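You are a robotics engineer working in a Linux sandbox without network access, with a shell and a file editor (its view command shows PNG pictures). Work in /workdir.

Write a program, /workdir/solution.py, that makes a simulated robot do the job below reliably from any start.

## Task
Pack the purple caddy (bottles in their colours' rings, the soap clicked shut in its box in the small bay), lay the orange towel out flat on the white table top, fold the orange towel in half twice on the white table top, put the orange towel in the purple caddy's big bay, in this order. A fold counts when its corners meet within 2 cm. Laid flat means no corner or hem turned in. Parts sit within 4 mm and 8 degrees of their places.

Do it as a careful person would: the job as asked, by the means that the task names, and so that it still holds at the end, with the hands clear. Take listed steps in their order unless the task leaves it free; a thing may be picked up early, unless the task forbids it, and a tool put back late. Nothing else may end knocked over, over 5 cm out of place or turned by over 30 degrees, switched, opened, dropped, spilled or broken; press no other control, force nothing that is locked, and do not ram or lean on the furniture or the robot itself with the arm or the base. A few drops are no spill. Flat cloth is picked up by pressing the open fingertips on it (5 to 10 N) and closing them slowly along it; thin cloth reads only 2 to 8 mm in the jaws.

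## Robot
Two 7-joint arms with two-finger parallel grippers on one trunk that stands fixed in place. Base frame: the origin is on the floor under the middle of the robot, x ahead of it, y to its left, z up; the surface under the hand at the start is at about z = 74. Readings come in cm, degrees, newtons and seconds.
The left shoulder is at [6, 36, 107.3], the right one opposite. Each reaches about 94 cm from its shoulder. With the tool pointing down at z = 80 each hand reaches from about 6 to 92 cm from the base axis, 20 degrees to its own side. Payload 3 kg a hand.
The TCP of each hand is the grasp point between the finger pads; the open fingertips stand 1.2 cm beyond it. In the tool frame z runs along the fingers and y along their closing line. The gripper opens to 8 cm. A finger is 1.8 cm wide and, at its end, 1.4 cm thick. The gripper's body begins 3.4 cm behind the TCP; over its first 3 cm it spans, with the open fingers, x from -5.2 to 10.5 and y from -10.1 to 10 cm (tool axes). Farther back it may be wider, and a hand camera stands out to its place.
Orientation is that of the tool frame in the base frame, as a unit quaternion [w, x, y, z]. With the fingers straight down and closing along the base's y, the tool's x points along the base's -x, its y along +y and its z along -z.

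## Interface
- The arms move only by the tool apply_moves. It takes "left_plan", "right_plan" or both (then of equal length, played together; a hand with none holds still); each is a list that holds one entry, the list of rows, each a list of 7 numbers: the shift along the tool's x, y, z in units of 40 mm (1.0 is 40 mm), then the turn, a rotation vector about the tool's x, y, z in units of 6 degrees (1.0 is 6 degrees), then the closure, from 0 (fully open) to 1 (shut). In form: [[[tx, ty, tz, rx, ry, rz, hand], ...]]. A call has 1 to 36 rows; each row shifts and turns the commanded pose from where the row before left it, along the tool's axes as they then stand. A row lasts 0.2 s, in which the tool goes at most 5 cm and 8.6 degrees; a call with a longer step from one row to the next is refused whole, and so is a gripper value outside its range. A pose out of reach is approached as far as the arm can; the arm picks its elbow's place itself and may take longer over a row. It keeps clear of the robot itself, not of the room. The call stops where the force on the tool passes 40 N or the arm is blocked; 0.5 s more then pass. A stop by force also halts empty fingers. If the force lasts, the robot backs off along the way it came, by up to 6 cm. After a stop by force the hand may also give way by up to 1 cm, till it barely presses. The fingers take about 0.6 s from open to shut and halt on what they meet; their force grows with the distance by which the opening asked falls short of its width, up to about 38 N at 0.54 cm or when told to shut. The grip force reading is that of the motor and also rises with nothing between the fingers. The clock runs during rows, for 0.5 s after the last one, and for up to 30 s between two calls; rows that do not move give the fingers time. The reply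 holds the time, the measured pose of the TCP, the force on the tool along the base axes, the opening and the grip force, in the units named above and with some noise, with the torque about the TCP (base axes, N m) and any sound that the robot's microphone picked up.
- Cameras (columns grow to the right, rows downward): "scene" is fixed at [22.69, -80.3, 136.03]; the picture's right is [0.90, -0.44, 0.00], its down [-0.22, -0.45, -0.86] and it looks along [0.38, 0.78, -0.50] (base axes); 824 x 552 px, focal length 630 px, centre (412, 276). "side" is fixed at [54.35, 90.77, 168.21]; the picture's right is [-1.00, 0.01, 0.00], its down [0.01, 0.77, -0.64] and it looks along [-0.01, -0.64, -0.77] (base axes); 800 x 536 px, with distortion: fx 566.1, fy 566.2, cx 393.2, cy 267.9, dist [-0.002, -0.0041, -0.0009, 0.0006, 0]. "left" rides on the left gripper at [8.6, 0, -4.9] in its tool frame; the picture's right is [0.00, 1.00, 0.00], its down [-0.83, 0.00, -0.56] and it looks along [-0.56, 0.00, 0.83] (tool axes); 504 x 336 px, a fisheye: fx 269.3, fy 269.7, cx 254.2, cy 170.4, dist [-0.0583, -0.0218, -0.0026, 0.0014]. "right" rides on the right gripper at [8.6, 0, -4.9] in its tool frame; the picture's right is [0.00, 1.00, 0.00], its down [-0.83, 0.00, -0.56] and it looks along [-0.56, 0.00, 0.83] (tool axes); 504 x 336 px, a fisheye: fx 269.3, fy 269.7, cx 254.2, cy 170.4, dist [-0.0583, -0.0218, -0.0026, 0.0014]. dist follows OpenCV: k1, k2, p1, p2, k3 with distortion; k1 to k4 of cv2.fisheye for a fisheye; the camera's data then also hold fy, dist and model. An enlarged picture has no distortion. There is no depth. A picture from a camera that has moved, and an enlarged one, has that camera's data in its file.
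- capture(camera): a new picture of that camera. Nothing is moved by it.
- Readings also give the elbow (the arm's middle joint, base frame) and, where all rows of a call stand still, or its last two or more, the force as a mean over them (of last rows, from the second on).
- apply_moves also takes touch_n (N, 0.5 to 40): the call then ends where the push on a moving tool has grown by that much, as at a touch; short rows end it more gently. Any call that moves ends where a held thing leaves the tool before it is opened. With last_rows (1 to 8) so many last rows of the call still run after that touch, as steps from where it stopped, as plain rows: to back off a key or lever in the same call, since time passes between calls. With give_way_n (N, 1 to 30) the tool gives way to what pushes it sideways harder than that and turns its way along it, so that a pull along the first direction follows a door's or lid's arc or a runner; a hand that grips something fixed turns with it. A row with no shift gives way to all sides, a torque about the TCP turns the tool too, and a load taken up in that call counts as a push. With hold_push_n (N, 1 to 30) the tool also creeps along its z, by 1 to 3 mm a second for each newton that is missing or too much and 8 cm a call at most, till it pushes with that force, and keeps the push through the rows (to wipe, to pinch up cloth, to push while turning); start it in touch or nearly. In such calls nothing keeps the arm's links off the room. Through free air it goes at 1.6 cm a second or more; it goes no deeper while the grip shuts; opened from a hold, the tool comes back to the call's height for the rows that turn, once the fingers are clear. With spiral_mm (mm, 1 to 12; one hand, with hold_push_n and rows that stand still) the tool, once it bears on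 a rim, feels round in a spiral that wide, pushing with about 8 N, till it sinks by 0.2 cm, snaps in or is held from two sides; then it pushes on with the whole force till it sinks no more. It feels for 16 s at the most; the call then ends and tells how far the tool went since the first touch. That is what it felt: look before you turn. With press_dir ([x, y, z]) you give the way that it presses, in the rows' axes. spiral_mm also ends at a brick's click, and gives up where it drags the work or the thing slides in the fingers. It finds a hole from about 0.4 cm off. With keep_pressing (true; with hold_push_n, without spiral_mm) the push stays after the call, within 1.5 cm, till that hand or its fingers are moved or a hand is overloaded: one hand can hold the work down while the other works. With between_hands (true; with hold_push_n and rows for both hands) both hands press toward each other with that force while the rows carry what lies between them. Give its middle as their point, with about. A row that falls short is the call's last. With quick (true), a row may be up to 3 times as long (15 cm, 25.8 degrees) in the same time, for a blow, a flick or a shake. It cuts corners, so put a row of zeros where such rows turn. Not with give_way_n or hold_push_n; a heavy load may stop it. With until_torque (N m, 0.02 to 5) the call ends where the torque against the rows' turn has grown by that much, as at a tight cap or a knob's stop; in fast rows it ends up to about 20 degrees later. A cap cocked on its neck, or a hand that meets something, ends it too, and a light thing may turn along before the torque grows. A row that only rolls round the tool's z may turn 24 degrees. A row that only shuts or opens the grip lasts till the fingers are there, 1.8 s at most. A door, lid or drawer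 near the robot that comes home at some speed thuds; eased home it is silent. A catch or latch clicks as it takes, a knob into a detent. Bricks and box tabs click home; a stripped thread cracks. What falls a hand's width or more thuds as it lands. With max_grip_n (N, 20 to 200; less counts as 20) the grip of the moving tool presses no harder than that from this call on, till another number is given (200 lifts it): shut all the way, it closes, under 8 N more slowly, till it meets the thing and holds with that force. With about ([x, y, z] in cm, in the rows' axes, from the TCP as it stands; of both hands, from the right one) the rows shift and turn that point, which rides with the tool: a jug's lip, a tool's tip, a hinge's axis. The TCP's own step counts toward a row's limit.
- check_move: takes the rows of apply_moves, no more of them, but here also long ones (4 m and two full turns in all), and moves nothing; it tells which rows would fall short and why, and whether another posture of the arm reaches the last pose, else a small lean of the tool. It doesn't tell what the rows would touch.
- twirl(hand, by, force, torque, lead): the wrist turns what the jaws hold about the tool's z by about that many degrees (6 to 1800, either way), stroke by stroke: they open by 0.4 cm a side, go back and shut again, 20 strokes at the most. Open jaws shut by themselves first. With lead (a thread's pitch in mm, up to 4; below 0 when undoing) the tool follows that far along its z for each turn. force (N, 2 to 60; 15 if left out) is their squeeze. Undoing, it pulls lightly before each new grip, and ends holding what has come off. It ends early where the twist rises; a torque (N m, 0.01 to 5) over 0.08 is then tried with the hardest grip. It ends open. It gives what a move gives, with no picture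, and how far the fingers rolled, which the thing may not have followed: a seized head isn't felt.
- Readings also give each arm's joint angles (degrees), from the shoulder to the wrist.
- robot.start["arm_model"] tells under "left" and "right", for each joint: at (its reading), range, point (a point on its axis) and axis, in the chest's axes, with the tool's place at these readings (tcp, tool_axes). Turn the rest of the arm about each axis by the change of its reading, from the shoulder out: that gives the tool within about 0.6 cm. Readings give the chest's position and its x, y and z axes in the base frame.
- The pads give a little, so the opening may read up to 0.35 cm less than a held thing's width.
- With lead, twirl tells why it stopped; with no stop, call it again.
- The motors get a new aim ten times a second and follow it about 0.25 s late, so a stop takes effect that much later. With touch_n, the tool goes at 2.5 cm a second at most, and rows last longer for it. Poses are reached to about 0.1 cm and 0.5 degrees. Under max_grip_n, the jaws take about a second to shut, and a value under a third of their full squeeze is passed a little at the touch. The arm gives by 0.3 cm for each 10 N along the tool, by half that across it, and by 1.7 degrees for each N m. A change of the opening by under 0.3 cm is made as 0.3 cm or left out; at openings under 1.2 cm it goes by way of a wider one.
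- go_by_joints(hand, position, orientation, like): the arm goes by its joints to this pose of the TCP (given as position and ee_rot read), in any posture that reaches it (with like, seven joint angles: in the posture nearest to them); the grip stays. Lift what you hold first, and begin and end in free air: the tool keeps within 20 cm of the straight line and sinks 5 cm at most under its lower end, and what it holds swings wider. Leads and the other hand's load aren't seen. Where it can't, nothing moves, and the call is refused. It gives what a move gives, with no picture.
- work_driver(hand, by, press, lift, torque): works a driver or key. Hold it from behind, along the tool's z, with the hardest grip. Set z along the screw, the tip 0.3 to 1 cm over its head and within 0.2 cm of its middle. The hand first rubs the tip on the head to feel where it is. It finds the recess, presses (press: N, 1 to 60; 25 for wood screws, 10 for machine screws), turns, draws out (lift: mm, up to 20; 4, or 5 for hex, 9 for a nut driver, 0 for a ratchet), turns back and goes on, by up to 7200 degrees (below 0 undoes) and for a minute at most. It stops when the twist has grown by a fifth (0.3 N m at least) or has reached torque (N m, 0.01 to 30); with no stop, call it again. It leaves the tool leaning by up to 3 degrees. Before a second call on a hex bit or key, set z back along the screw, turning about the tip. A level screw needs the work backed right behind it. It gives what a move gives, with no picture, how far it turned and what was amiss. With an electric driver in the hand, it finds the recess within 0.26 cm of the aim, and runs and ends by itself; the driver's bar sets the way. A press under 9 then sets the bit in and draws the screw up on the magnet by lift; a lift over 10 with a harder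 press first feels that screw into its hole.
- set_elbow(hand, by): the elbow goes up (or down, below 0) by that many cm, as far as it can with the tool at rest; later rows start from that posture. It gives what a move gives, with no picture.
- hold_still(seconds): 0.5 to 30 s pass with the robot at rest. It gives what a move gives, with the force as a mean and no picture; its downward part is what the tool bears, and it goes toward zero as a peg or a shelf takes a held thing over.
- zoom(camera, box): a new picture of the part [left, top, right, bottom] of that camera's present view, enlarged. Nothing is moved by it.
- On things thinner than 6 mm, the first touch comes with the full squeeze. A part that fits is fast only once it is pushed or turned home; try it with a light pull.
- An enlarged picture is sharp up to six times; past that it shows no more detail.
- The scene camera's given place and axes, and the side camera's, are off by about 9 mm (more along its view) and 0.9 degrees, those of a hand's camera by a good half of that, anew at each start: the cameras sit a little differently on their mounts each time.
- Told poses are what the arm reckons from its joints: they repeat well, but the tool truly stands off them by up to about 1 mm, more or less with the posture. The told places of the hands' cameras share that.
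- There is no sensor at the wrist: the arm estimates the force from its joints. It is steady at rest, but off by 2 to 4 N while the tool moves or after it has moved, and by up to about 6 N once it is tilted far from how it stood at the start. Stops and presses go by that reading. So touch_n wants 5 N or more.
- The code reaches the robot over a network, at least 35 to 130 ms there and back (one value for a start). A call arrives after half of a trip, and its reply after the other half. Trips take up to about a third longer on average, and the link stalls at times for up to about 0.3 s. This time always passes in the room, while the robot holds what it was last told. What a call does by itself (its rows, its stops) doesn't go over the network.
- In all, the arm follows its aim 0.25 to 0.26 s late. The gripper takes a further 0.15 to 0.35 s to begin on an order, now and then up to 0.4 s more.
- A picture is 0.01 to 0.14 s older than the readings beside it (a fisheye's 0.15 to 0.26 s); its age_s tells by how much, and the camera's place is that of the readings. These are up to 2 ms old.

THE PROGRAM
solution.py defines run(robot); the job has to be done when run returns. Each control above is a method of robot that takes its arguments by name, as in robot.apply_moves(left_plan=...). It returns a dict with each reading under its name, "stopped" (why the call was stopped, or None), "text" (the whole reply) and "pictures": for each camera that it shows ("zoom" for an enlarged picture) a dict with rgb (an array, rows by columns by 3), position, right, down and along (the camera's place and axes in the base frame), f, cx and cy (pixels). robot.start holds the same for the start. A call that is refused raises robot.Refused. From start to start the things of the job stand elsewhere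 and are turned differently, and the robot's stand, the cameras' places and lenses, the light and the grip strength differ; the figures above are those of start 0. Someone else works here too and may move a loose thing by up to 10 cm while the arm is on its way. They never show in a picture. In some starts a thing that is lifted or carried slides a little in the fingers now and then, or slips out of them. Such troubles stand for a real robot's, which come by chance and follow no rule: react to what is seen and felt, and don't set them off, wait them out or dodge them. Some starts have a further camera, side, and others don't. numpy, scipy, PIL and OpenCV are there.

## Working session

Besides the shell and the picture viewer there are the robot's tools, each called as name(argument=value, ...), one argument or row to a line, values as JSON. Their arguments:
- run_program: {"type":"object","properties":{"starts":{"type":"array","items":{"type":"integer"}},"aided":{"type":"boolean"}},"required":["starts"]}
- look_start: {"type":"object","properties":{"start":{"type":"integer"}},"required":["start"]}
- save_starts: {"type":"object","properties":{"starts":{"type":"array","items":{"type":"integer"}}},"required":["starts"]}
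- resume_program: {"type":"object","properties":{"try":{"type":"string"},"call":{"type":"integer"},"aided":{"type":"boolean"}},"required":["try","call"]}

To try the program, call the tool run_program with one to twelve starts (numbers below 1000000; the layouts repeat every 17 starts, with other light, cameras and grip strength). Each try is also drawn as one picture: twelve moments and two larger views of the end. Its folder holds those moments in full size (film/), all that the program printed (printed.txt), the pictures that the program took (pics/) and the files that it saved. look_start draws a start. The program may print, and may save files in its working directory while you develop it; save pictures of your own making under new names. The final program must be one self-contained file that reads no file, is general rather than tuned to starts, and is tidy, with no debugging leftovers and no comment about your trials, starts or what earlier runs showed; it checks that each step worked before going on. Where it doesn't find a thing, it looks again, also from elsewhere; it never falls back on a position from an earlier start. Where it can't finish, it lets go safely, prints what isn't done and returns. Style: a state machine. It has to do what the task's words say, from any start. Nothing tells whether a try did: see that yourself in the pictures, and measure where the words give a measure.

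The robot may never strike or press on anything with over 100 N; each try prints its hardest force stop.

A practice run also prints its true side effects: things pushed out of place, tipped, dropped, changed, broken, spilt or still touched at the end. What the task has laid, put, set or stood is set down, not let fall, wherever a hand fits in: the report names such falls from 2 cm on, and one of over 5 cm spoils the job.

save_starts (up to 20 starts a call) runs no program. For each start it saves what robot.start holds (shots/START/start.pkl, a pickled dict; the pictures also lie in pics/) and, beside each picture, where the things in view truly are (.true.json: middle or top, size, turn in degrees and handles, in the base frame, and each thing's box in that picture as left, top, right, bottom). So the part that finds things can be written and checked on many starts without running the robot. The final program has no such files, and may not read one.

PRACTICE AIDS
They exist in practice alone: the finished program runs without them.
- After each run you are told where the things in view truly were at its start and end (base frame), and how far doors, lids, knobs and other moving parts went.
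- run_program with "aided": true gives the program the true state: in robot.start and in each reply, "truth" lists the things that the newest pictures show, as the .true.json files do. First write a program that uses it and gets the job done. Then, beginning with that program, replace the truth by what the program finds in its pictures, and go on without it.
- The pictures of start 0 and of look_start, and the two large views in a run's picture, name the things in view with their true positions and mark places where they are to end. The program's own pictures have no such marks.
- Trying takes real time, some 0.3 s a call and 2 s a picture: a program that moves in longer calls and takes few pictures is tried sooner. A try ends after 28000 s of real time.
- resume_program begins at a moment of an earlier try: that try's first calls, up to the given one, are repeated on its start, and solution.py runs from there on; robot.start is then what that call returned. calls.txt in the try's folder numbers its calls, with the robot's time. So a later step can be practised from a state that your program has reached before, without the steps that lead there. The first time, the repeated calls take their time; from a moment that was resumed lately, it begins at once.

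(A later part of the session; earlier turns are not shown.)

```bash
cd /workdir; cat dev/job.py; cat dev/dbg.py; cat build.sh
```

```text
# -------------------------------------------------------- the state machine

class State(Enum):
    """Each state has its method in Job, which does the step, checks it and returns the next state."""
    LOOK_ROUND = auto()
    PACK_BOTTLE = auto()
    PACK_SOAP = auto()
    PUT_LID_ON = auto()
    CLICK_LID = auto()
    PACK_BOX = auto()
    CHECK_CADDY = auto()
    REVIEW_TABLE = auto()
    JUDGE_TOWEL = auto()
    RETRIEVE = auto()
    SPREAD = auto()
    SMOOTH = auto()
    FOLD = auto()
    STOW = auto()
    CHECK_BAY = auto()
    REGAIN_TOWEL = auto()
    GIVE_UP = auto()
    LET_GO = auto()
    END = auto()


MOST_SETBACKS, MOST_STEPS = 20, 140
MOST_SETBACKS, MOST_STEPS = 12, 60  # DBG
BOX_TOLERANCES = (0.28, 0.35, 0.45)          # for the first setting down of the soap box, the second, and later ones


class Job:
    def __init__(self, robot):
        self.rig, self.world = Rig(robot), World()
        self.hands = Hands(self.rig, self.world)
        self.survey = Survey(self.rig, self.world, self.hands)
        self.packing = Packing(self.rig, self.world, self.hands)
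        self.fingers = Fingers(self.rig, self.world, self.hands)
        self.spreading = Spreading(self.rig, self.world, self.fingers)
        self.folding = Folding(self.rig, self.world, self.fingers)
        self.surveyed = self.clicked = self.packed = self.flat = self.stowed = False
        self.box_tries = self.smoothings = self.folds = self.misses = 0
        self.cloth = None             # the towel as it was last judged

    def run(self, state=State.LOOK_ROUND):
        steps = setbacks = 0
        while state is not State.END:
            if (steps > MOST_STEPS or setbacks > MOST_SETBACKS) and state is not State.LET_GO:
                state = State.GIVE_UP
            steps += 1
            log('STATE', state.name, self.rig.state['time_s'])  # DBG
            try:
                state = getattr(self, state.name.lower())()
            except Exception as setback:        # whatever it was, the hands must not be left as they are
                print(f"{state.name}: {setback}")
                st(self.rig, 'SETBACK ' + repr(setback))  # DBG
                if not isinstance(setback, Setback): log('SETBACK', __import__('traceback').format_exc())  # DBG
                setbacks += 1
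                state = self.after_setback(state)
        self.report()

    def after_setback(self, state):
        if state in (State.GIVE_UP, State.LET_GO):
            return State.LET_GO if state is State.GIVE_UP else State.END
        if not self.packed:
            return State.REVIEW_TABLE if self.surveyed else State.LOOK_ROUND
        return State.REGAIN_TOWEL

    def look_round(self):
        self.survey.first_look()
        self.surveyed = True
        return self.next_to_pack()

    def next_to_pack(self):
        loose = self.world.loose
        steps = ((State.PACK_BOTTLE, any(bottle.name in loose for bottle in BOTTLES)), (State.PACK_SOAP, SOAP.name in loose),
                 (State.PUT_LID_ON, LID.name in loose), (State.CLICK_LID, not self.clicked), (State.PACK_BOX, BOX.name in loose))
        return next((state for state, due in steps if due), State.CHECK_CADDY)

    def pack_bottle(self):
        self.packing.bottle(next(bottle for bottle in BOTTLES if bottle.name in self.world.loose))
        return self.next_to_pack()

    def pack_soap(self):
        self.packing.soap()
        return self.next_to_pack()

    def put_lid_on(self):
        self.packing.lid()
        return self.next_to_pack()

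    def click_lid(self):
        self.packing.click()
        self.clicked = True
        return self.next_to_pack()

    def pack_box(self):
        self.packing.box()
        self.box_tries += 1
        return State.CHECK_CADDY

    def check_caddy(self):
        tolerance = BOX_TOLERANCES[min(self.box_tries, len(BOX_TOLERANCES)) - 1]
        self.packing.check(self.survey.inspect_caddy(), tolerance)
        if self.world.loose:
            return self.next_to_pack()
        self.packed, self.world.towel = True, []
        log('PACKED')  # DBG
        _pickle.dump((self.rig.mounts, self.world.low, self.world.high, self.world.caddy.p, self.world.caddy.yaw, self.world.rings), open('world.pkl', 'wb'))  # DBG
        return State.JUDGE_TOWEL

    def review_table(self):
        for hand in HANDS:
            self.hands.let_go(hand)
        self.survey.review()
        return self.next_to_pack()

    def judge_towel(self):
        """Looks at how the towel lies, which is the check of the step before, and goes on from there."""
        cloth = self.cloth = self.fingers.overview(CLOTH_Z + 0.5 * self.folds)
        on_table = not self.folding.on_caddy(cloth)
        if on_table and self.folds == 2 and cloth.lies_as(TOWEL_WIDTH / 2, TOWEL_LENGTH / 2, [1.5, 3.5], [1.8, 1.6], 2.5):
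            return State.STOW
        if on_table and self.folds == 1 and cloth.lies_as(TOWEL_WIDTH / 2, TOWEL_LENGTH, [1.5, 2.0], [1.3, 2.3], 2.5):
            return State.FOLD
        self.folds = 0
        self.flat = (self.smoothings > 0 and cloth.share > 0.95
                     and cloth.lies_as(TOWEL_WIDTH, TOWEL_LENGTH, [1.2, 1.2], [2.0, 2.0], 1.3))
        if self.flat:
            return State.FOLD
        if cloth.share > 0.75 and cloth.lies_as(TOWEL_WIDTH, TOWEL_LENGTH, [8.0, 8.0], [3.0, 3.0], 3.0) and self.smoothings < 3:
            return State.SMOOTH
        self.smoothings = 0
        return State.SPREAD if on_table else State.RETRIEVE

    def retrieve(self):
        self.folding.retrieve()
        return State.JUDGE_TOWEL

    def spread(self):
        if self.fingers.holding:
            self.spreading.step()
        else:
            self.spreading.begin(self.cloth)
        self.misses = 0
        return State.SPREAD if self.fingers.holding else State.JUDGE_TOWEL

    def smooth(self):
        self.smoothings += 1
        self.spreading.smooth(self.cloth.sheet())
        return State.JUDGE_TOWEL

    def fold(self):
        if self.folds:
            self.folding.second(self.cloth)
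        else:
            self.folding.first(self.cloth.sheet())
        self.folds += 1
        return State.JUDGE_TOWEL

    def stow(self):
        self.folding.stow(self.cloth.sheet())
        return State.CHECK_BAY

    def check_bay(self):
        self.folding.check_stowed()
        self.stowed = True
        return State.END

    def regain_towel(self):
        """The spreading gets a second go with any grip that is left; a towel that was being folded or carried is set down."""
        fingers = self.fingers
        self.misses += 1
        fingers.forget_lost()
        if fingers.holding and self.flat:
            fingers.release(list(fingers.holding))
        elif fingers.holding and self.misses > 1:
            self.spreading.abandon()
        return State.SPREAD if fingers.holding else State.JUDGE_TOWEL

    def give_up(self):
        if self.packed:
            self.fingers.forget_lost()
        if self.fingers.holding:
            self.fingers.set_down()
        for hand in HANDS:
            self.hands.let_go(hand)
        return State.END

    def let_go(self):
        """What could not be brought to a better place is set down where the hands are."""
        full = self.fingers.holding + list(self.hands.loads)
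        if full:
            self.fingers.release(full)
        return State.END

    def report(self):
        steps = {"packing the caddy": self.packed, "laying the towel flat": self.flat,
                 "folding it twice": self.folds == 2, "putting it in the big bay": self.stowed}
        undone = [step for step, done in steps.items() if not done]
        print("Not done: " + ", ".join(undone) + "." if undone else "The job is done.")


def run(robot):
    Job(robot).run()

# ---- development helpers
import time as _time, pickle as _pickle
_T0 = _time.time()
def log(*a):
    print('[%4.0f]' % (_time.time() - _T0), *[_r(x) for x in a], flush=True, file=_LOG)
_LOG = open('log.txt', 'a') if __name__ != 'lib' else None
def _r(x):
    if isinstance(x, np.ndarray): return np.round(x, 2).tolist()
    if isinstance(x, (list, tuple)): return [_r(y) for y in x]
    return round(float(x), 2) if isinstance(x, (float, np.floating)) else x
def truth(rig, cam='scene'):
    r = rig.robot.capture(camera=cam)
    return {t['name']: t for t in r.get('truth', [])}
def st(rig, tag, hands=HANDS):
    log(tag, rig.state['time_s'], *[f"{h[0]} {rig.state[h+'_position']} F{rig.state[h+'_force']} w{rig.width(h)} J{np.round(rig.state[h+'_joint angles']).astype(int).tolist()}" for h in hands], rig.sounds, rig.state.get('stopped') and rig.state['stopped'][:90])
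_NAMES = {'red bottle': 'rinse bottle', 'green bottle': 'shampoo bottle', 'soap': 'soap bar', 'soap box': 'soap box', 'lid': 'soap box lid', 'caddy': 'bath caddy'}
def true_of(rig, name):
    return {t['name']: t for t in rig.state.get('truth') or []}.get(_NAMES.get(name, name))
def report(rig, thing, tag):
    t = thing and true_of(rig, thing.name)
    if not t: return
    c = thing.place(UP * t['size'][2] / 2)
    log('   error', thing.name, tag, c - t['centre'], 'yaw', 0. if thing.round else wrap(thing.yaw - t['yaw'] - 90 * (thing.name == 'caddy'), 180.), 'true tilt', t.get('tilt'), 'at', t['centre'])
_SHOWN = [0]
def show(rig, cloths, tag):
    t = true_of(rig, 'orange towel')
    ims = []
    for c in cloths:
        ch = c.chart
        im = (ch.rgb * 1.1).clip(0, 255).astype(np.uint8) // np.where(ch.seen, 1, 2).astype(np.uint8)[..., None]
        im = np.ascontiguousarray(im)
        cv2.drawContours(im, cv2.findContours(c.mask.astype(np.uint8), cv2.RETR_LIST, 1)[0], -1, (0, 0, 0), 1)
        px = lambda xy: tuple(int(v) for v in ((np.asarray(xy) - ch.low) / ch.cell)[::-1])
        for tip in c.tips(): cv2.line(im, px(tip.p), px(tip.p + 4 * tip.inward), (0, 0, 255), 2)
        for k, p in enumerate(t['own_corners'] if t else []):
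            cv2.circle(im, px(ch.cast(np.array([p], float))[0]), 5, [(255, 0, 0), (0, 200, 0), (0, 160, 255), (255, 0, 255)][k], 2)
        ims.append(im[::-1, ::-1])
    _SHOWN[0] += 1
    cv2.imwrite('t%02d_%s.png' % (_SHOWN[0], tag), np.hstack(ims)[..., ::-1])
    if tag == 'over':
        c = list(cloths)[0]; s = c.sheet()
        log('  cloth', _SHOWN[0], 'share', c.share, 'whole', c.whole, 'sides', s.sides, 'gaps', [c.gap(p) for p in s.corners], 'corners', s.corners,
            'TRUE', t and (t.get('lies_open'), t['top_z'], t['own_corners']))
def true_corners(rig, tag):
    t = true_of(rig, 'orange towel')
    if t: log('   TRUE', tag, t['own_corners'], t.get('lies_open'), t['top_z'])
def towel_now(rig, tag):
    if not rig.robot.start.get('truth'): return
    t = truth(rig).get('orange towel')
    if t: log('   NOW', tag, t['own_corners'], t['top_z'])
#!/bin/bash
# usage: build.sh part...   (development build with logging)
cd /workdir; f=""; for p in "$@"; do f="$f dev/$p.py"; done
cat $f > solution.py && python3 -m py_compile solution.py && wc -l solution.py
```

```bash
cd /workdir; sed -n 295,345p dev/towel.py; cat dev/x_run3.py dev/x_setup.py; cat variants.json; cat sw.sh; cat fq.py
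```

```text
        self.abandon()

    def abreast(self, x, z, gap):
        """Both hands over the site, facing each other."""
        y = self.fingers.site[1]
        return {hand: leaned_out(hand, [x, y + SIDE[hand] * gap / 2, z], -90.0 * SIDE[hand], 1.0) for hand in HANDS}

    def gap(self):
        return norm(self.rig.aim["left"].p - self.rig.aim["right"].p)

    def stretch(self, way):
        """Lifts the towel to where its laying begins and draws it taut; returns how far the hands are apart then."""
        rig, fingers = self.rig, self.fingers
        x = fingers.site[0] + TOWEL_WIDTH / 2 - way * 16.0
        lifted = {hand: rig.aim[hand].raised(8.0).moved(1.5 * unit(rig.aim[OTHER[hand]].p - rig.aim[hand].p)) for hand in HANDS}
        fingers.carry([lifted, self.abreast(x, TWO_HAND_HANG, np.clip(self.gap() - 5.0, 20.0, 32.0))])
        for hand in HANDS:
            rig.untwist(hand, 12.0)
        rig.move(self.abreast(x, TWO_HAND_HANG, DIAGONAL_GAP + 1.5), 0.5, touch_n=6.0)
        st(rig, f'stretched {self.gap():.1f}')  # DBG
        fingers.check_hold()
        return self.gap()

    def lay(self, way, drop):
        """Draws the hanging towel on to the site, away from the robot or toward it, on a slope that keeps its corners out."""
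        middle, gap = self.fingers.site[0] + TOWEL_WIDTH / 2, min(self.gap() - 1.0, 44.0)
        stations = [self.abreast(middle + way * far, TABLE_Z + height, gap)
                    for far, height in ((-17.0, drop + 8.0), (-19.0, drop + 3.0), (-5.0, drop - 6.0), (10.5, 3.1))]
        self.fingers.carry(stations[:2], 2.0)
        self.rig.wait(1.5)
        self.fingers.carry(stations[2:], 2.0)
        st(self.rig, 'laid')  # DBG

    def lay_flaps(self, way, free):
        """Lays the towel from opposite corners and lets go with one hand; returns what that hand sees of it."""
        self.lay(way, DIAGONAL_DROP)
        self.fingers.release([free])
        self.fingers.travel({free: self.fingers.lookout(free)})
        cloth = self.fingers.look(free)
        log('   flaps', OTHER[free], way, cloth.slant(), [(tip.p, tip.fill, norm(tip.p - self.rig.aim[OTHER[free]].p[:2])) for tip in cloth.tips()])  # DBG
        return cloth, [tip for tip in cloth.tips() if self.pose_for(free, tip)]

    def change_corner(self):
        """From opposite corners the towel is laid as two flaps, one on the other. The better grip stays. The flap with
        its long hem in that grip has to be on top, which its stripes tell; the other hand goes to that flap's corner."""
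        rig, way = self.rig, 1.0
        free, keeper = sorted(self.fingers.holding, key=self.clean.get)
        cloth, tips = self.lay_flaps(way, free)
        if tips and cloth.slant() * SIDE[keeper] > 0.0:
            self.take({free: max(tips, key=lambda tip: SIDE[free] * tip.p[1])})
            way = -1.0

def run(robot):
    V = variant()
    globals().update(V.get('set', {}))
    job = setup(robot, V.get('world', '041_start10'))
    job.fingers.holding = []; job.rig.opening.update(left=8.0, right=8.0)
    job.flat, job.folds, job.smoothings = True, V.get('folds', 1), 1
    global MOST_SETBACKS
    MOST_SETBACKS = 0
    job.folding.bordered, job.folding.short = V.get('bordered', True), V.get('short', 0.53)
    job.run(State.JUDGE_TOWEL)

def setup(robot, folder):
    job = Job(robot); rig, world = job.rig, job.world
    rig.mounts, world.low, world.high, p, yaw, world.rings = _pickle.load(open(f'/workdir/runs/{folder}/world.pkl', 'rb'))
    world.caddy = CADDY.standing(p, yaw); world.loose = {}; world.towel = []
    job.surveyed = job.clicked = job.packed = True
    job.fingers.holding = [h for h in HANDS if rig.opening[h] == 0.0]
    return job

import json as _json
def corners_of(rig, cam='scene'):
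    return np.array(truth(rig, cam)['orange towel']['own_corners'])
_Z = [0]
def peek(rig, p, tag, size=16.0):
    v = View(rig.robot.start['pictures']['scene'] if 'scene' in rig.robot.start['pictures'] else rig.robot.capture(camera='scene')['pictures']['scene'])
    px, _ = v.project(np.array(p)); r = size * v.focal[0] / norm(v.p - p)
    z = rig.robot.zoom(camera='scene', box=[int(px[0] - r), int(px[1] - r * .7), int(px[0] + r), int(px[1] + r * .7)])
    _Z[0] += 1
    cv2.imwrite('z%02d.png' % _Z[0], z['pictures']['zoom']['rgb'][..., ::-1])
    t = [t for t in z['truth'] if t['name'] == 'orange towel'][0]['own_corners']
    log(tag, rig.pose('left').p, t)

def variant():
    todo = _json.load(open('/workdir/variants.json'))
    _json.dump(todo[1:], open('/workdir/variants.json', 'w'))
    log('VARIANT', todo[0])
    return todo[0]

[]#!/bin/bash
for r in "$@"; do for d in runs/${r}_start*; do echo "== $d"; grep -E "^.{7}(VARIANT|pressed \[|pinched|   NOW|over the|in the bay|   TRUE stowed|   short|turned|SETBACK)" $d/log.txt | cut -c8- | sed -E 's/ J\[.*//' | cut -c1-200; done; done
import sys,re,numpy as np,itertools
def spread(c): 
    c=np.array(c); return max(np.linalg.norm(a[:2]-b[:2]) for a,b in itertools.combinations(c,2)), max(np.linalg.norm(a-b) for a,b in itertools.combinations(c,2))
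for s in sys.argv[2:]:
    print('==',s); state=None; seen=False
    for l in open(f'runs/{sys.argv[1]}_start{s}/log.txt'):
        l=l[7:].strip()
        if l.startswith('STATE'):
            if l.split()[1]!='JUDGE_TOWEL': state=l.split()[1]
            seen=False
        if state in('FOLD','STOW') and l.startswith('pinched'): print('   ',state,'jaws',re.findall(r' w(\S+)',l),end='')
        if state=='FOLD' and l.startswith('cloth') and not seen and 'TRUE' in l:
            m=re.search(r'share (\S+).*sides (\[.*?\]).*TRUE \[.*?(\[\[.*\]\])\]',l)
            if not m: print(l); continue
            seen=True; c=np.array(eval(m[3]))
            if float(m[1])>0.38:
                o=c[np.argsort(c[:,1])]; r,lf=o[:2],o[2:]
                d=[p[np.argmax(p[:,2])]-p[np.argmin(p[:,2])] for p in (lf,r)]
                print(' strip',m[2],'top-bottom L',np.round(d[0],1),'%.1f'%np.linalg.norm(d[0]),'R',np.round(d[1],1),'%.1f'%np.linalg.norm(d[1]))
            else:
                o=c[np.argsort(c[:,2])]
                print(' packet',m[2],'%.2f %.2f'%spread(c),np.round(o[1:]-o[0],1).tolist())
        if l.startswith('TRUE stowed'):
            c=np.array(eval(re.search(r'(\[\[.*\]\])',l)[1])); o=c[np.argsort(c[:,2])]
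            print(' stowed %.2f %.2f'%spread(c),np.round(o[1:]-o[0],1).tolist())
        if l.startswith('stowed'): print(' ',l[l.index(']]')+2:],end='')
```

```bash
cd /workdir; cat dev/core.py dev/cloth.py
```

```text
"""Pack the caddy, then spread, fold and stow the towel.

Lengths are in cm and angles in degrees, in the robot's base frame.
"""
from dataclasses import dataclass, field, replace
from enum import Enum, auto

import cv2
import numpy as np
from scipy import ndimage
from scipy.optimize import least_squares
from scipy.spatial.transform import Rotation

HANDS = ("left", "right")
SIDE = {"left": 1.0, "right": -1.0}
OTHER = {"left": "right", "right": "left"}
SHOULDER = {h: np.array([6.0, 36.0 * SIDE[h], 107.3]) for h in HANDS}
TABLE_Z = 74.0
TIP = 1.2                    # the fingertips stand this far beyond the TCP
FINGER = 1.4                 # and are this thick
FULL_OPENING = 8.0
UP = np.array([0.0, 0.0, 1.0])
FINGERS_DOWN = np.diag([-1.0, 1.0, -1.0])


class Setback(Exception):
    """A step did not work; the state machine looks again and goes on from there."""


# ---------------------------------------------------------------- geometry

def unit(v):
    v = np.asarray(v, float)
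    return v / max(np.linalg.norm(v), 1e-9)


def norm(v):
    return float(np.linalg.norm(v))


def heading(v):
    return float(np.degrees(np.arctan2(v[1], v[0])))


def direction(angle):
    return np.array([np.cos(np.radians(angle)), np.sin(np.radians(angle))])


def wrap(angle, period=360.0):
    return (angle + period / 2) % period - period / 2


def at(xy, z):
    return np.array([xy[0], xy[1], z], float)


def turn(rotvec):
    return Rotation.from_rotvec(np.asarray(rotvec, float), degrees=True).as_matrix()


def turn_z(angle):
    return turn([0.0, 0.0, angle])


@dataclass(frozen=True)
class Pose:
    """A tool pose: place, turn about the vertical, and the way the fingertips lean."""
    p: np.ndarray
    yaw: float = 0.0
    lean: np.ndarray = field(default_factory=lambda: np.zeros(2))

    @property
    def R(self):
        return turn([self.lean[1], -self.lean[0], 0.0]) @ turn_z(self.yaw) @ FINGERS_DOWN

    @staticmethod
    def of(p, R):
        z = R[:, 2]
        lean = unit(z[:2]) * np.degrees(np.arctan2(norm(z[:2]), -z[2]))
        level = turn([lean[1], -lean[0], 0.0]).T @ R
        return Pose(np.array(p, float), heading(-level[:, 0]), lean)

    def moved(self, shift):
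        return replace(self, p=self.p + shift)

    def raised(self, height):
        return self.moved(UP * height)

    def at_height(self, z):
        return replace(self, p=at(self.p, z))

    def spun(self, angle):
        return Pose(self.p, self.yaw + angle, turn_z(angle)[:2, :2] @ self.lean)

    def toward(self, other, s):
        return Pose(self.p + s * (other.p - self.p), self.yaw + s * (other.yaw - self.yaw),
                    self.lean + s * (other.lean - self.lean))


def wrist_roll(hand, pose):
    """The tool's turn, counted from the middle of the last joint's range."""
    middle = heading(pose.p - 20.7 * pose.R[:, 2] - SHOULDER[hand]) - 45.0 * SIDE[hand]
    return wrap(pose.yaw - middle), middle


def unwound(hand, pose):
    roll, middle = wrist_roll(hand, pose)
    return replace(pose, yaw=middle + roll)


def reach_margin(hand, pose):
    """How easily the arm takes this pose, in cm; below zero it does not."""
    z = pose.R[:, 2]
    back = SHOULDER[hand] - (pose.p - 20.7 * z)
    along = back @ z
    span = np.hypot(norm(back - along * z) - 8.8, along)
    across_trunk = -SIDE[hand] * heading(-back)
    return min(70.5 - span, (span - 14.0) / 3.0, (68.0 - across_trunk) / 2.0, (160.0 - abs(wrist_roll(hand, pose)[0])) / 3.0)


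def leaned_out(hand, p, yaw, least=2.0):
    """A pose at p for carrying cloth: fingers down, or leaned away from the shoulder to get there."""
    away = unit((np.asarray(p) - SHOULDER[hand])[:2])
    poses = [Pose(np.array(p, float), yaw, away * angle) for angle in range(0, 50, 5)]
    return next((q for q in poses if reach_margin(hand, q) >= least), poses[-1])


# ------------------------------------------------------------------- robot

class Arm:
    """The joints of one arm, after the model that the robot gives of itself."""

    def __init__(self, hand, model, chest):
        self.hand, self.rest, self.limits = hand, np.array(model["at"]), np.array(model["range"])
        self.axes = np.array([unit(axis) for axis in model["axis"]])
        self.points = np.array(model["point"] + [model["tcp"]]) + chest
        self.tool = Rotation.from_matrix(np.array(model["tool_axes"]).T).as_matrix()

    def forward(self, joints):
        """The tool's place and axes, and their rates with the joints."""
        R, axes, points = np.eye(3), [], [self.points[0]]
        turns = turn(self.axes * (joints - self.rest)[:, None])
        for axis, step, link in zip(self.axes, turns, np.diff(self.points, axis=0)):
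            axes.append(R @ axis)
            R = R @ step
            points.append(points[-1] + R @ link)
        rates = np.cross(axes, points[-1] - np.array(points[:-1]))
        return points[-1], R @ self.tool, np.hstack([rates / 30.0, axes]).T

    def posture(self, pose):
        """Joint angles for this pose with the elbow up and the arm as little twisted as can be."""
        pose, side = unwound(self.hand, pose), SIDE[self.hand]
        azimuth = heading(pose.p - 20.7 * pose.R[:, 2] - SHOULDER[self.hand])
        joints = np.array([-side * azimuth, 20.0, 0.0, 110.0, 0.0, 50.0, side * (pose.yaw - azimuth)])
        twist = np.diag([0.0, 0.0, 0.01, 0.0, 0.01, 0.0, 0.0])
        for _ in range(25):
            p, R, rates = self.forward(joints)
            error = np.r_[(pose.p - p) / 30.0, Rotation.from_matrix(pose.R @ R.T).as_rotvec()]
            change = np.linalg.lstsq(np.vstack([rates, twist, 0.02 * np.eye(7)]),
                                     np.r_[error, -twist @ np.radians(joints), np.zeros(7)], rcond=None)[0]
            joints = joints + np.degrees(change) * min(1.0, 0.4 / max(abs(change).max(), 1e-9))
        return joints


class Rig:
    """The two arms, driven by poses instead of rows."""

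    def __init__(self, robot):
        self.robot = robot
        self.state = dict(robot.start)
        self.opening = {h: FULL_OPENING if self.width(h) > 1.5 else 0.0 for h in HANDS}
        self.aim = {h: self.pose(h) for h in HANDS}
        self.sounds = ""
        self.mounts = {h: np.zeros(6) for h in HANDS}
        self.arms = {h: Arm(h, robot.start["arm_model"][h], robot.start["chest position"]) for h in HANDS}

    def pose(self, hand):
        w, x, y, z = self.state[hand + "_ee_rot"]
        R = Rotation.from_quat([x, y, z, w]).as_matrix()
        return unwound(hand, Pose.of(self.state[hand + "_position"], R))

    def width(self, hand):
        return self.state[hand + "_gripper_width"]

    def joints(self, hand):
        return np.array(self.state[hand + "_joint angles"])

    def force(self, hand):
        return np.array(self.state[hand + "_force"])

    def heard_click(self):
        return "snap" in self.sounds or "click" in self.sounds

    def note(self, reply):
        self.state.update(reply)
        self.sounds += " ".join(line for line in reply["text"].lower().splitlines() if line.startswith("heard"))
        return reply

    def row(self, hand, a, b):
        Ra = a.R
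        spin = Rotation.from_matrix(Ra.T @ b.R).as_rotvec(degrees=True)
        closure = max(0.0, 1.0 - self.opening[hand] / FULL_OPENING)
        return [float(v) for v in (*(Ra.T @ (b.p - a.p) / 4.0), *(spin / 6.0), closure)]

    def play(self, plans, **options):
        """Runs the rows; returns why they stopped early, or None."""
        for first in range(0, len(next(iter(plans.values()))), 36):
            rows = {h + "_plan": [plan[first:first + 36]] for h, plan in plans.items()}
            reply = self.note(self.robot.apply_moves(**rows, **options))
            if reply["stopped"]:
                return reply["stopped"]
        return None

    def move(self, paths, step=4.5, **options):
        """Leads each hand through its poses, all hands in step."""
        paths = {h: [unwound(h, q) for q in (path if isinstance(path, list) else [path])]
                 for h, path in paths.items()}
        now = {h: self.aim[h] for h in paths}
        plans = {h: [] for h in paths}
        for k in range(len(next(iter(paths.values())))):
            count = max(max(norm(path[k].p - now[h].p) / step,
                            np.hypot(path[k].yaw - now[h].yaw, norm(path[k].lean - now[h].lean)) / 8.0)
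                        for h, path in paths.items())
            count = max(1, int(np.ceil(count)))
            for h, path in paths.items():
                line = [now[h].toward(path[k], i / count) for i in range(count + 1)]
                plans[h] += [self.row(h, a, b) for a, b in zip(line, line[1:])]
                now[h] = path[k]
        stopped = self.play(plans, **options)
        for h in paths:
            reached = self.pose(h)
            arrived = not stopped and norm(reached.p - now[h].p) < 0.6
            self.aim[h] = now[h] if arrived and "hold_push_n" not in options else reached
        return stopped

    def go(self, paths, step=4.5, **options):
        """A move through free air that has to arrive."""
        goals = {h: path[-1] if isinstance(path, list) else path for h, path in paths.items()}
        for attempt in (paths, goals):
            stopped = self.move(attempt, step, **options)
            if stopped or all(norm(self.pose(h).p - goal.p) < 1.0 for h, goal in goals.items()):
                break
        for h, goal in goals.items():
            if stopped or norm(self.pose(h).p - goal.p) > 1.5:
                raise Setback(f"the {h} hand did not get to {np.round(goal.p, 1)}: {stopped}")

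    def untwist(self, hand, tolerance=20.0):
        """Brings the arm, which winds up on its ways, back to its plain posture. Only in free air."""
        pose = self.aim[hand]
        plain = self.arms[hand].posture(pose)
        if abs(plain - self.joints(hand)).max() > tolerance:
            x, y, z, w = Rotation.from_matrix(pose.R).as_quat()
            try:
                self.note(self.robot.go_by_joints(hand=hand, position=pose.p.tolist(),
                                                  orientation=[w, x, y, z], like=plain.tolist()))
            except self.robot.Refused as refusal:
                print(f"the {hand} arm keeps its posture: {refusal}")

    def settle(self, hand, goal):
        """Takes out what is left between the tool and its goal."""
        for _ in range(2):
            error = goal.p - self.pose(hand).p
            if norm(error) < 0.04:
                break
            self.move({hand: replace(goal, p=self.aim[hand].p + error)})

    def grip(self, openings, rows=1, **options):
        """Drives the jaws to these openings, spread over so many rows."""
        plans = {}
        for h, opening in openings.items():
            steps = np.linspace(self.opening[h] if opening < self.opening[h] else self.width(h),
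                                opening, rows + 1)[1:].clip(0.0, FULL_OPENING)
            plans[h] = [[0.0] * 6 + [float(1.0 - w / FULL_OPENING)] for w in steps]
            self.opening[h] = opening
        self.play(plans, **options)

    def glide(self, hand, poses, openings):
        """Leads the hand through these poses, a row for each, while the jaws take these openings."""
        plan = []
        for pose, opening in zip(poses, openings):
            self.opening[hand] = opening
            plan.append(self.row(hand, self.aim[hand], pose))
            self.aim[hand] = unwound(hand, pose)
        if self.play({hand: plan}):
            self.aim[hand] = self.pose(hand)

    def wait(self, seconds):
        self.note(self.robot.hold_still(seconds=seconds))

    def look(self, hand):
        """A picture from this hand's camera, taken once the arm has come to rest."""
        self.wait(0.5)
        picture = self.note(self.robot.capture(camera=hand))["pictures"][hand]
        return View(picture, self.mounts[hand], self.width(hand))


# ------------------------------------------------------------ seeing cloth

TOWEL_LENGTH, TOWEL_WIDTH = 45.7, 27.7
CLOTH_Z = TABLE_Z + 0.4
STRIPE_WIDTH = 2.3            # also that of the pale border along one short hem
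STRIPE_TO_END = 10.3          # from the middle of an outer stripe to where the orange ends


@dataclass(frozen=True, eq=False)
class Tip:
    """A point of the towel's outline. `fill` is the cloth's share of a circle round it: a quarter at a flat corner."""
    p: np.ndarray
    inward: np.ndarray
    fill: float

    @property
    def flat(self):
        return 0.21 < self.fill < 0.34


@dataclass(frozen=True, eq=False)
class Sheet:
    """Cloth that lies as a rectangle, or nearly. Its corners go round from near right by far right to near left."""
    corners: np.ndarray

    @property
    def centre(self):
        return self.corners.mean(axis=0)

    @property
    def ahead(self):
        return unit(self.corners[1] + self.corners[2] - 2.0 * self.centre)

    @property
    def left(self):
        return direction(heading(self.ahead) + 90.0)

    @property
    def sides(self):
        """The lengths of the right, far, left and near side."""
        return np.linalg.norm(np.roll(self.corners, -1, axis=0) - self.corners, axis=1)

    def near(self, hand):
        return self.corners[3 if hand == "left" else 0]

    def far(self, hand):
        return self.corners[2 if hand == "left" else 1]


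class Cloth:
    """The towel as one view shows it from above, taken to lie at height z."""

    def __init__(self, view, low, high, z=CLOTH_Z):
        self.chart = chart = Chart(view, low - 3.0, high + 3.0, 0.2, UP * z)
        parts = chart.parts(chart.mask("orange", 0.3), 5.0, 15.0) + [np.zeros_like(chart.seen)]
        on_table = ((chart.xy > low + 0.5) & (chart.xy < high - 0.5)).all(axis=2)
        self.orange = parts[0]
        both = self.orange | self.cream(on_table & chart.seen)
        self.mask = ndimage.binary_fill_holes(~chart.grown(~chart.grown(both, 0.7), 0.7))
        self.border = chart.border(self.mask) if self.mask.any() else np.zeros((0, 2))
        self.share = self.mask.sum() * chart.cell ** 2 / (TOWEL_LENGTH * TOWEL_WIDTH)
        self.whole = not (chart.grown(self.mask, 1.0) & ~chart.seen).any()

    def cream(self, table):
        """The stripes beside the orange: they are a little warmer in colour than the table near them."""
        chart, orange = self.chart, self.orange
        red, _, blue = cv2.split(cv2.GaussianBlur(chart.rgb, (0, 0), 0.2 / chart.cell))
        warmth = (red - blue) / (red + blue + 1.0)
        beside = chart.grown(orange, 2.5)
        bare = (table & ~beside & (chart.saturation < 0.18)).astype(np.float32)
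        total, weight = (cv2.GaussianBlur(image, (0, 0), 2.0 / chart.cell) for image in (warmth * bare, bare))
        cream = table & beside & ~orange & (warmth - total / (weight + 1e-4) > 0.033)
        return chart.grown(~chart.grown(~cream, 0.45), 0.45)

    def slant(self):
        """How the stripes on top run: near 1 from near right to far left, near -1 from near left to far right."""
        inner = ~self.chart.grown(~self.mask, 1.2)
        dx, dy = (change[inner] for change in np.gradient(cv2.GaussianBlur(self.orange.astype(np.float32), (0, 0), 2.0)))
        return float(-2.0 * (dx @ dy) / (dx @ dx + dy @ dy + 1e-6))

    def tips(self):
        """The points that stick out, the sharpest first."""
        chart, found = self.chart, []
        disc = chart.disc(4.0).astype(np.float32)
        fills = cv2.filter2D((self.mask | ~chart.seen).astype(np.float32), -1, disc / disc.sum())[chart.cells(self.border)]
        inside = chart.xy[self.mask]
        for k in np.argsort(fills):
            p = self.border[k]
            if fills[k] < 0.41 and all(norm(p - tip.p) > 5.0 for tip in found):
                near = inside[np.linalg.norm(inside - p, axis=1) < 5.0]
                found.append(Tip(p, unit(near.mean(axis=0) - p), float(fills[k])))
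        return found

    def corner(self, guess, outwards, reach=7.0):
        """Where the two hems meet that face these ways near the guess; None if they don't both show."""
        points = self.border[~self.chart.grown(~self.chart.seen, 0.6)[self.chart.cells(self.border)]]
        offsets = (points - guess) @ np.transpose(outwards)
        hems = [offsets[(offsets[:, 1 - k] > -reach) & (offsets[:, 1 - k] < -1.5) & (offsets[:, k] > offsets[:, 1 - k])
                        & (offsets[:, k] < reach), k] for k in (0, 1)]
        if min(len(hem) for hem in hems) < 8:
            return None
        return guess + np.array([np.median(hem) + self.chart.cell / 2 for hem in hems]) @ outwards

    def bordered(self, outward):
        """Whether the pale border is at the end that faces this way."""
        return (self.chart.xy[self.mask].mean(axis=0) - self.chart.xy[self.orange].mean(axis=0)) @ outward > 0.0

    def end(self, guess, outward, ahead, bordered):
        """The top layer's near corner at the end that faces this way, as told by the stripe next to it,
        since the border hardly shows on the table. None if there is no such stripe near the guess."""
        chart, axes, hem = self.chart, np.array([outward, ahead]), STRIPE_TO_END + STRIPE_WIDTH * bordered
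        out, across = np.moveaxis((chart.xy - guess) @ axes.T, -1, 0)
        beside = across[self.orange & (abs(out + 6.0) < 3.0) & (abs(across) < 4.0)]
        if len(beside) * chart.cell ** 2 < 6.0:
            return None
        near = np.percentile(beside, 1.0)
        stripe = out[chart.seen & ~self.orange & (abs(out + hem + 0.5) < 4.0) & (abs(across - near - 3.5) < 2.0)]
        log('   stripe', len(stripe) * chart.cell ** 2 / 4.0, len(stripe) and stripe.std())  # DBG
        if abs(len(stripe) * chart.cell ** 2 / 4.0 - STRIPE_WIDTH) > 1.0:
            return None
        return guess + np.array([np.median(stripe) + hem, near]) @ axes

    def sheet(self):
        """The four-cornered shape round the towel."""
        *_, angle = cv2.minAreaRect(self.border.astype(np.float32))
        axes = np.array([direction(wrap(angle, 90.0) + quarter) for quarter in (0.0, 90.0)])
        corners = []
        for signs in ((-1, -1), (1, -1), (1, 1), (-1, 1)):
            outwards = axes * np.array(signs)[:, None]
            corner = self.border[np.argmax(self.border @ outwards.sum(axis=0))]
            for _ in range(2):
                found = self.corner(corner, outwards)
                corner = corner if found is None else found
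            corners.append(corner)
        return Sheet(np.array(corners))

    def gap(self, point):
        """How far this point is from the towel's outline."""
        return float(np.linalg.norm(self.border - point, axis=1).min(initial=np.inf))

    def lies_as(self, width, length, short, over, blunt):
        """Whether the towel fills a rectangle of this size: its sides no more than so much short or over,
        and no corner more than so much blunt."""
        sheet = self.sheet()
        excess = sheet.sides - [width, length, width, length]
        return (self.whole and (excess > -np.array(short * 2)).all() and (excess < over * 2).all()
                and max(self.gap(corner) for corner in sheet.corners) < blunt)
```

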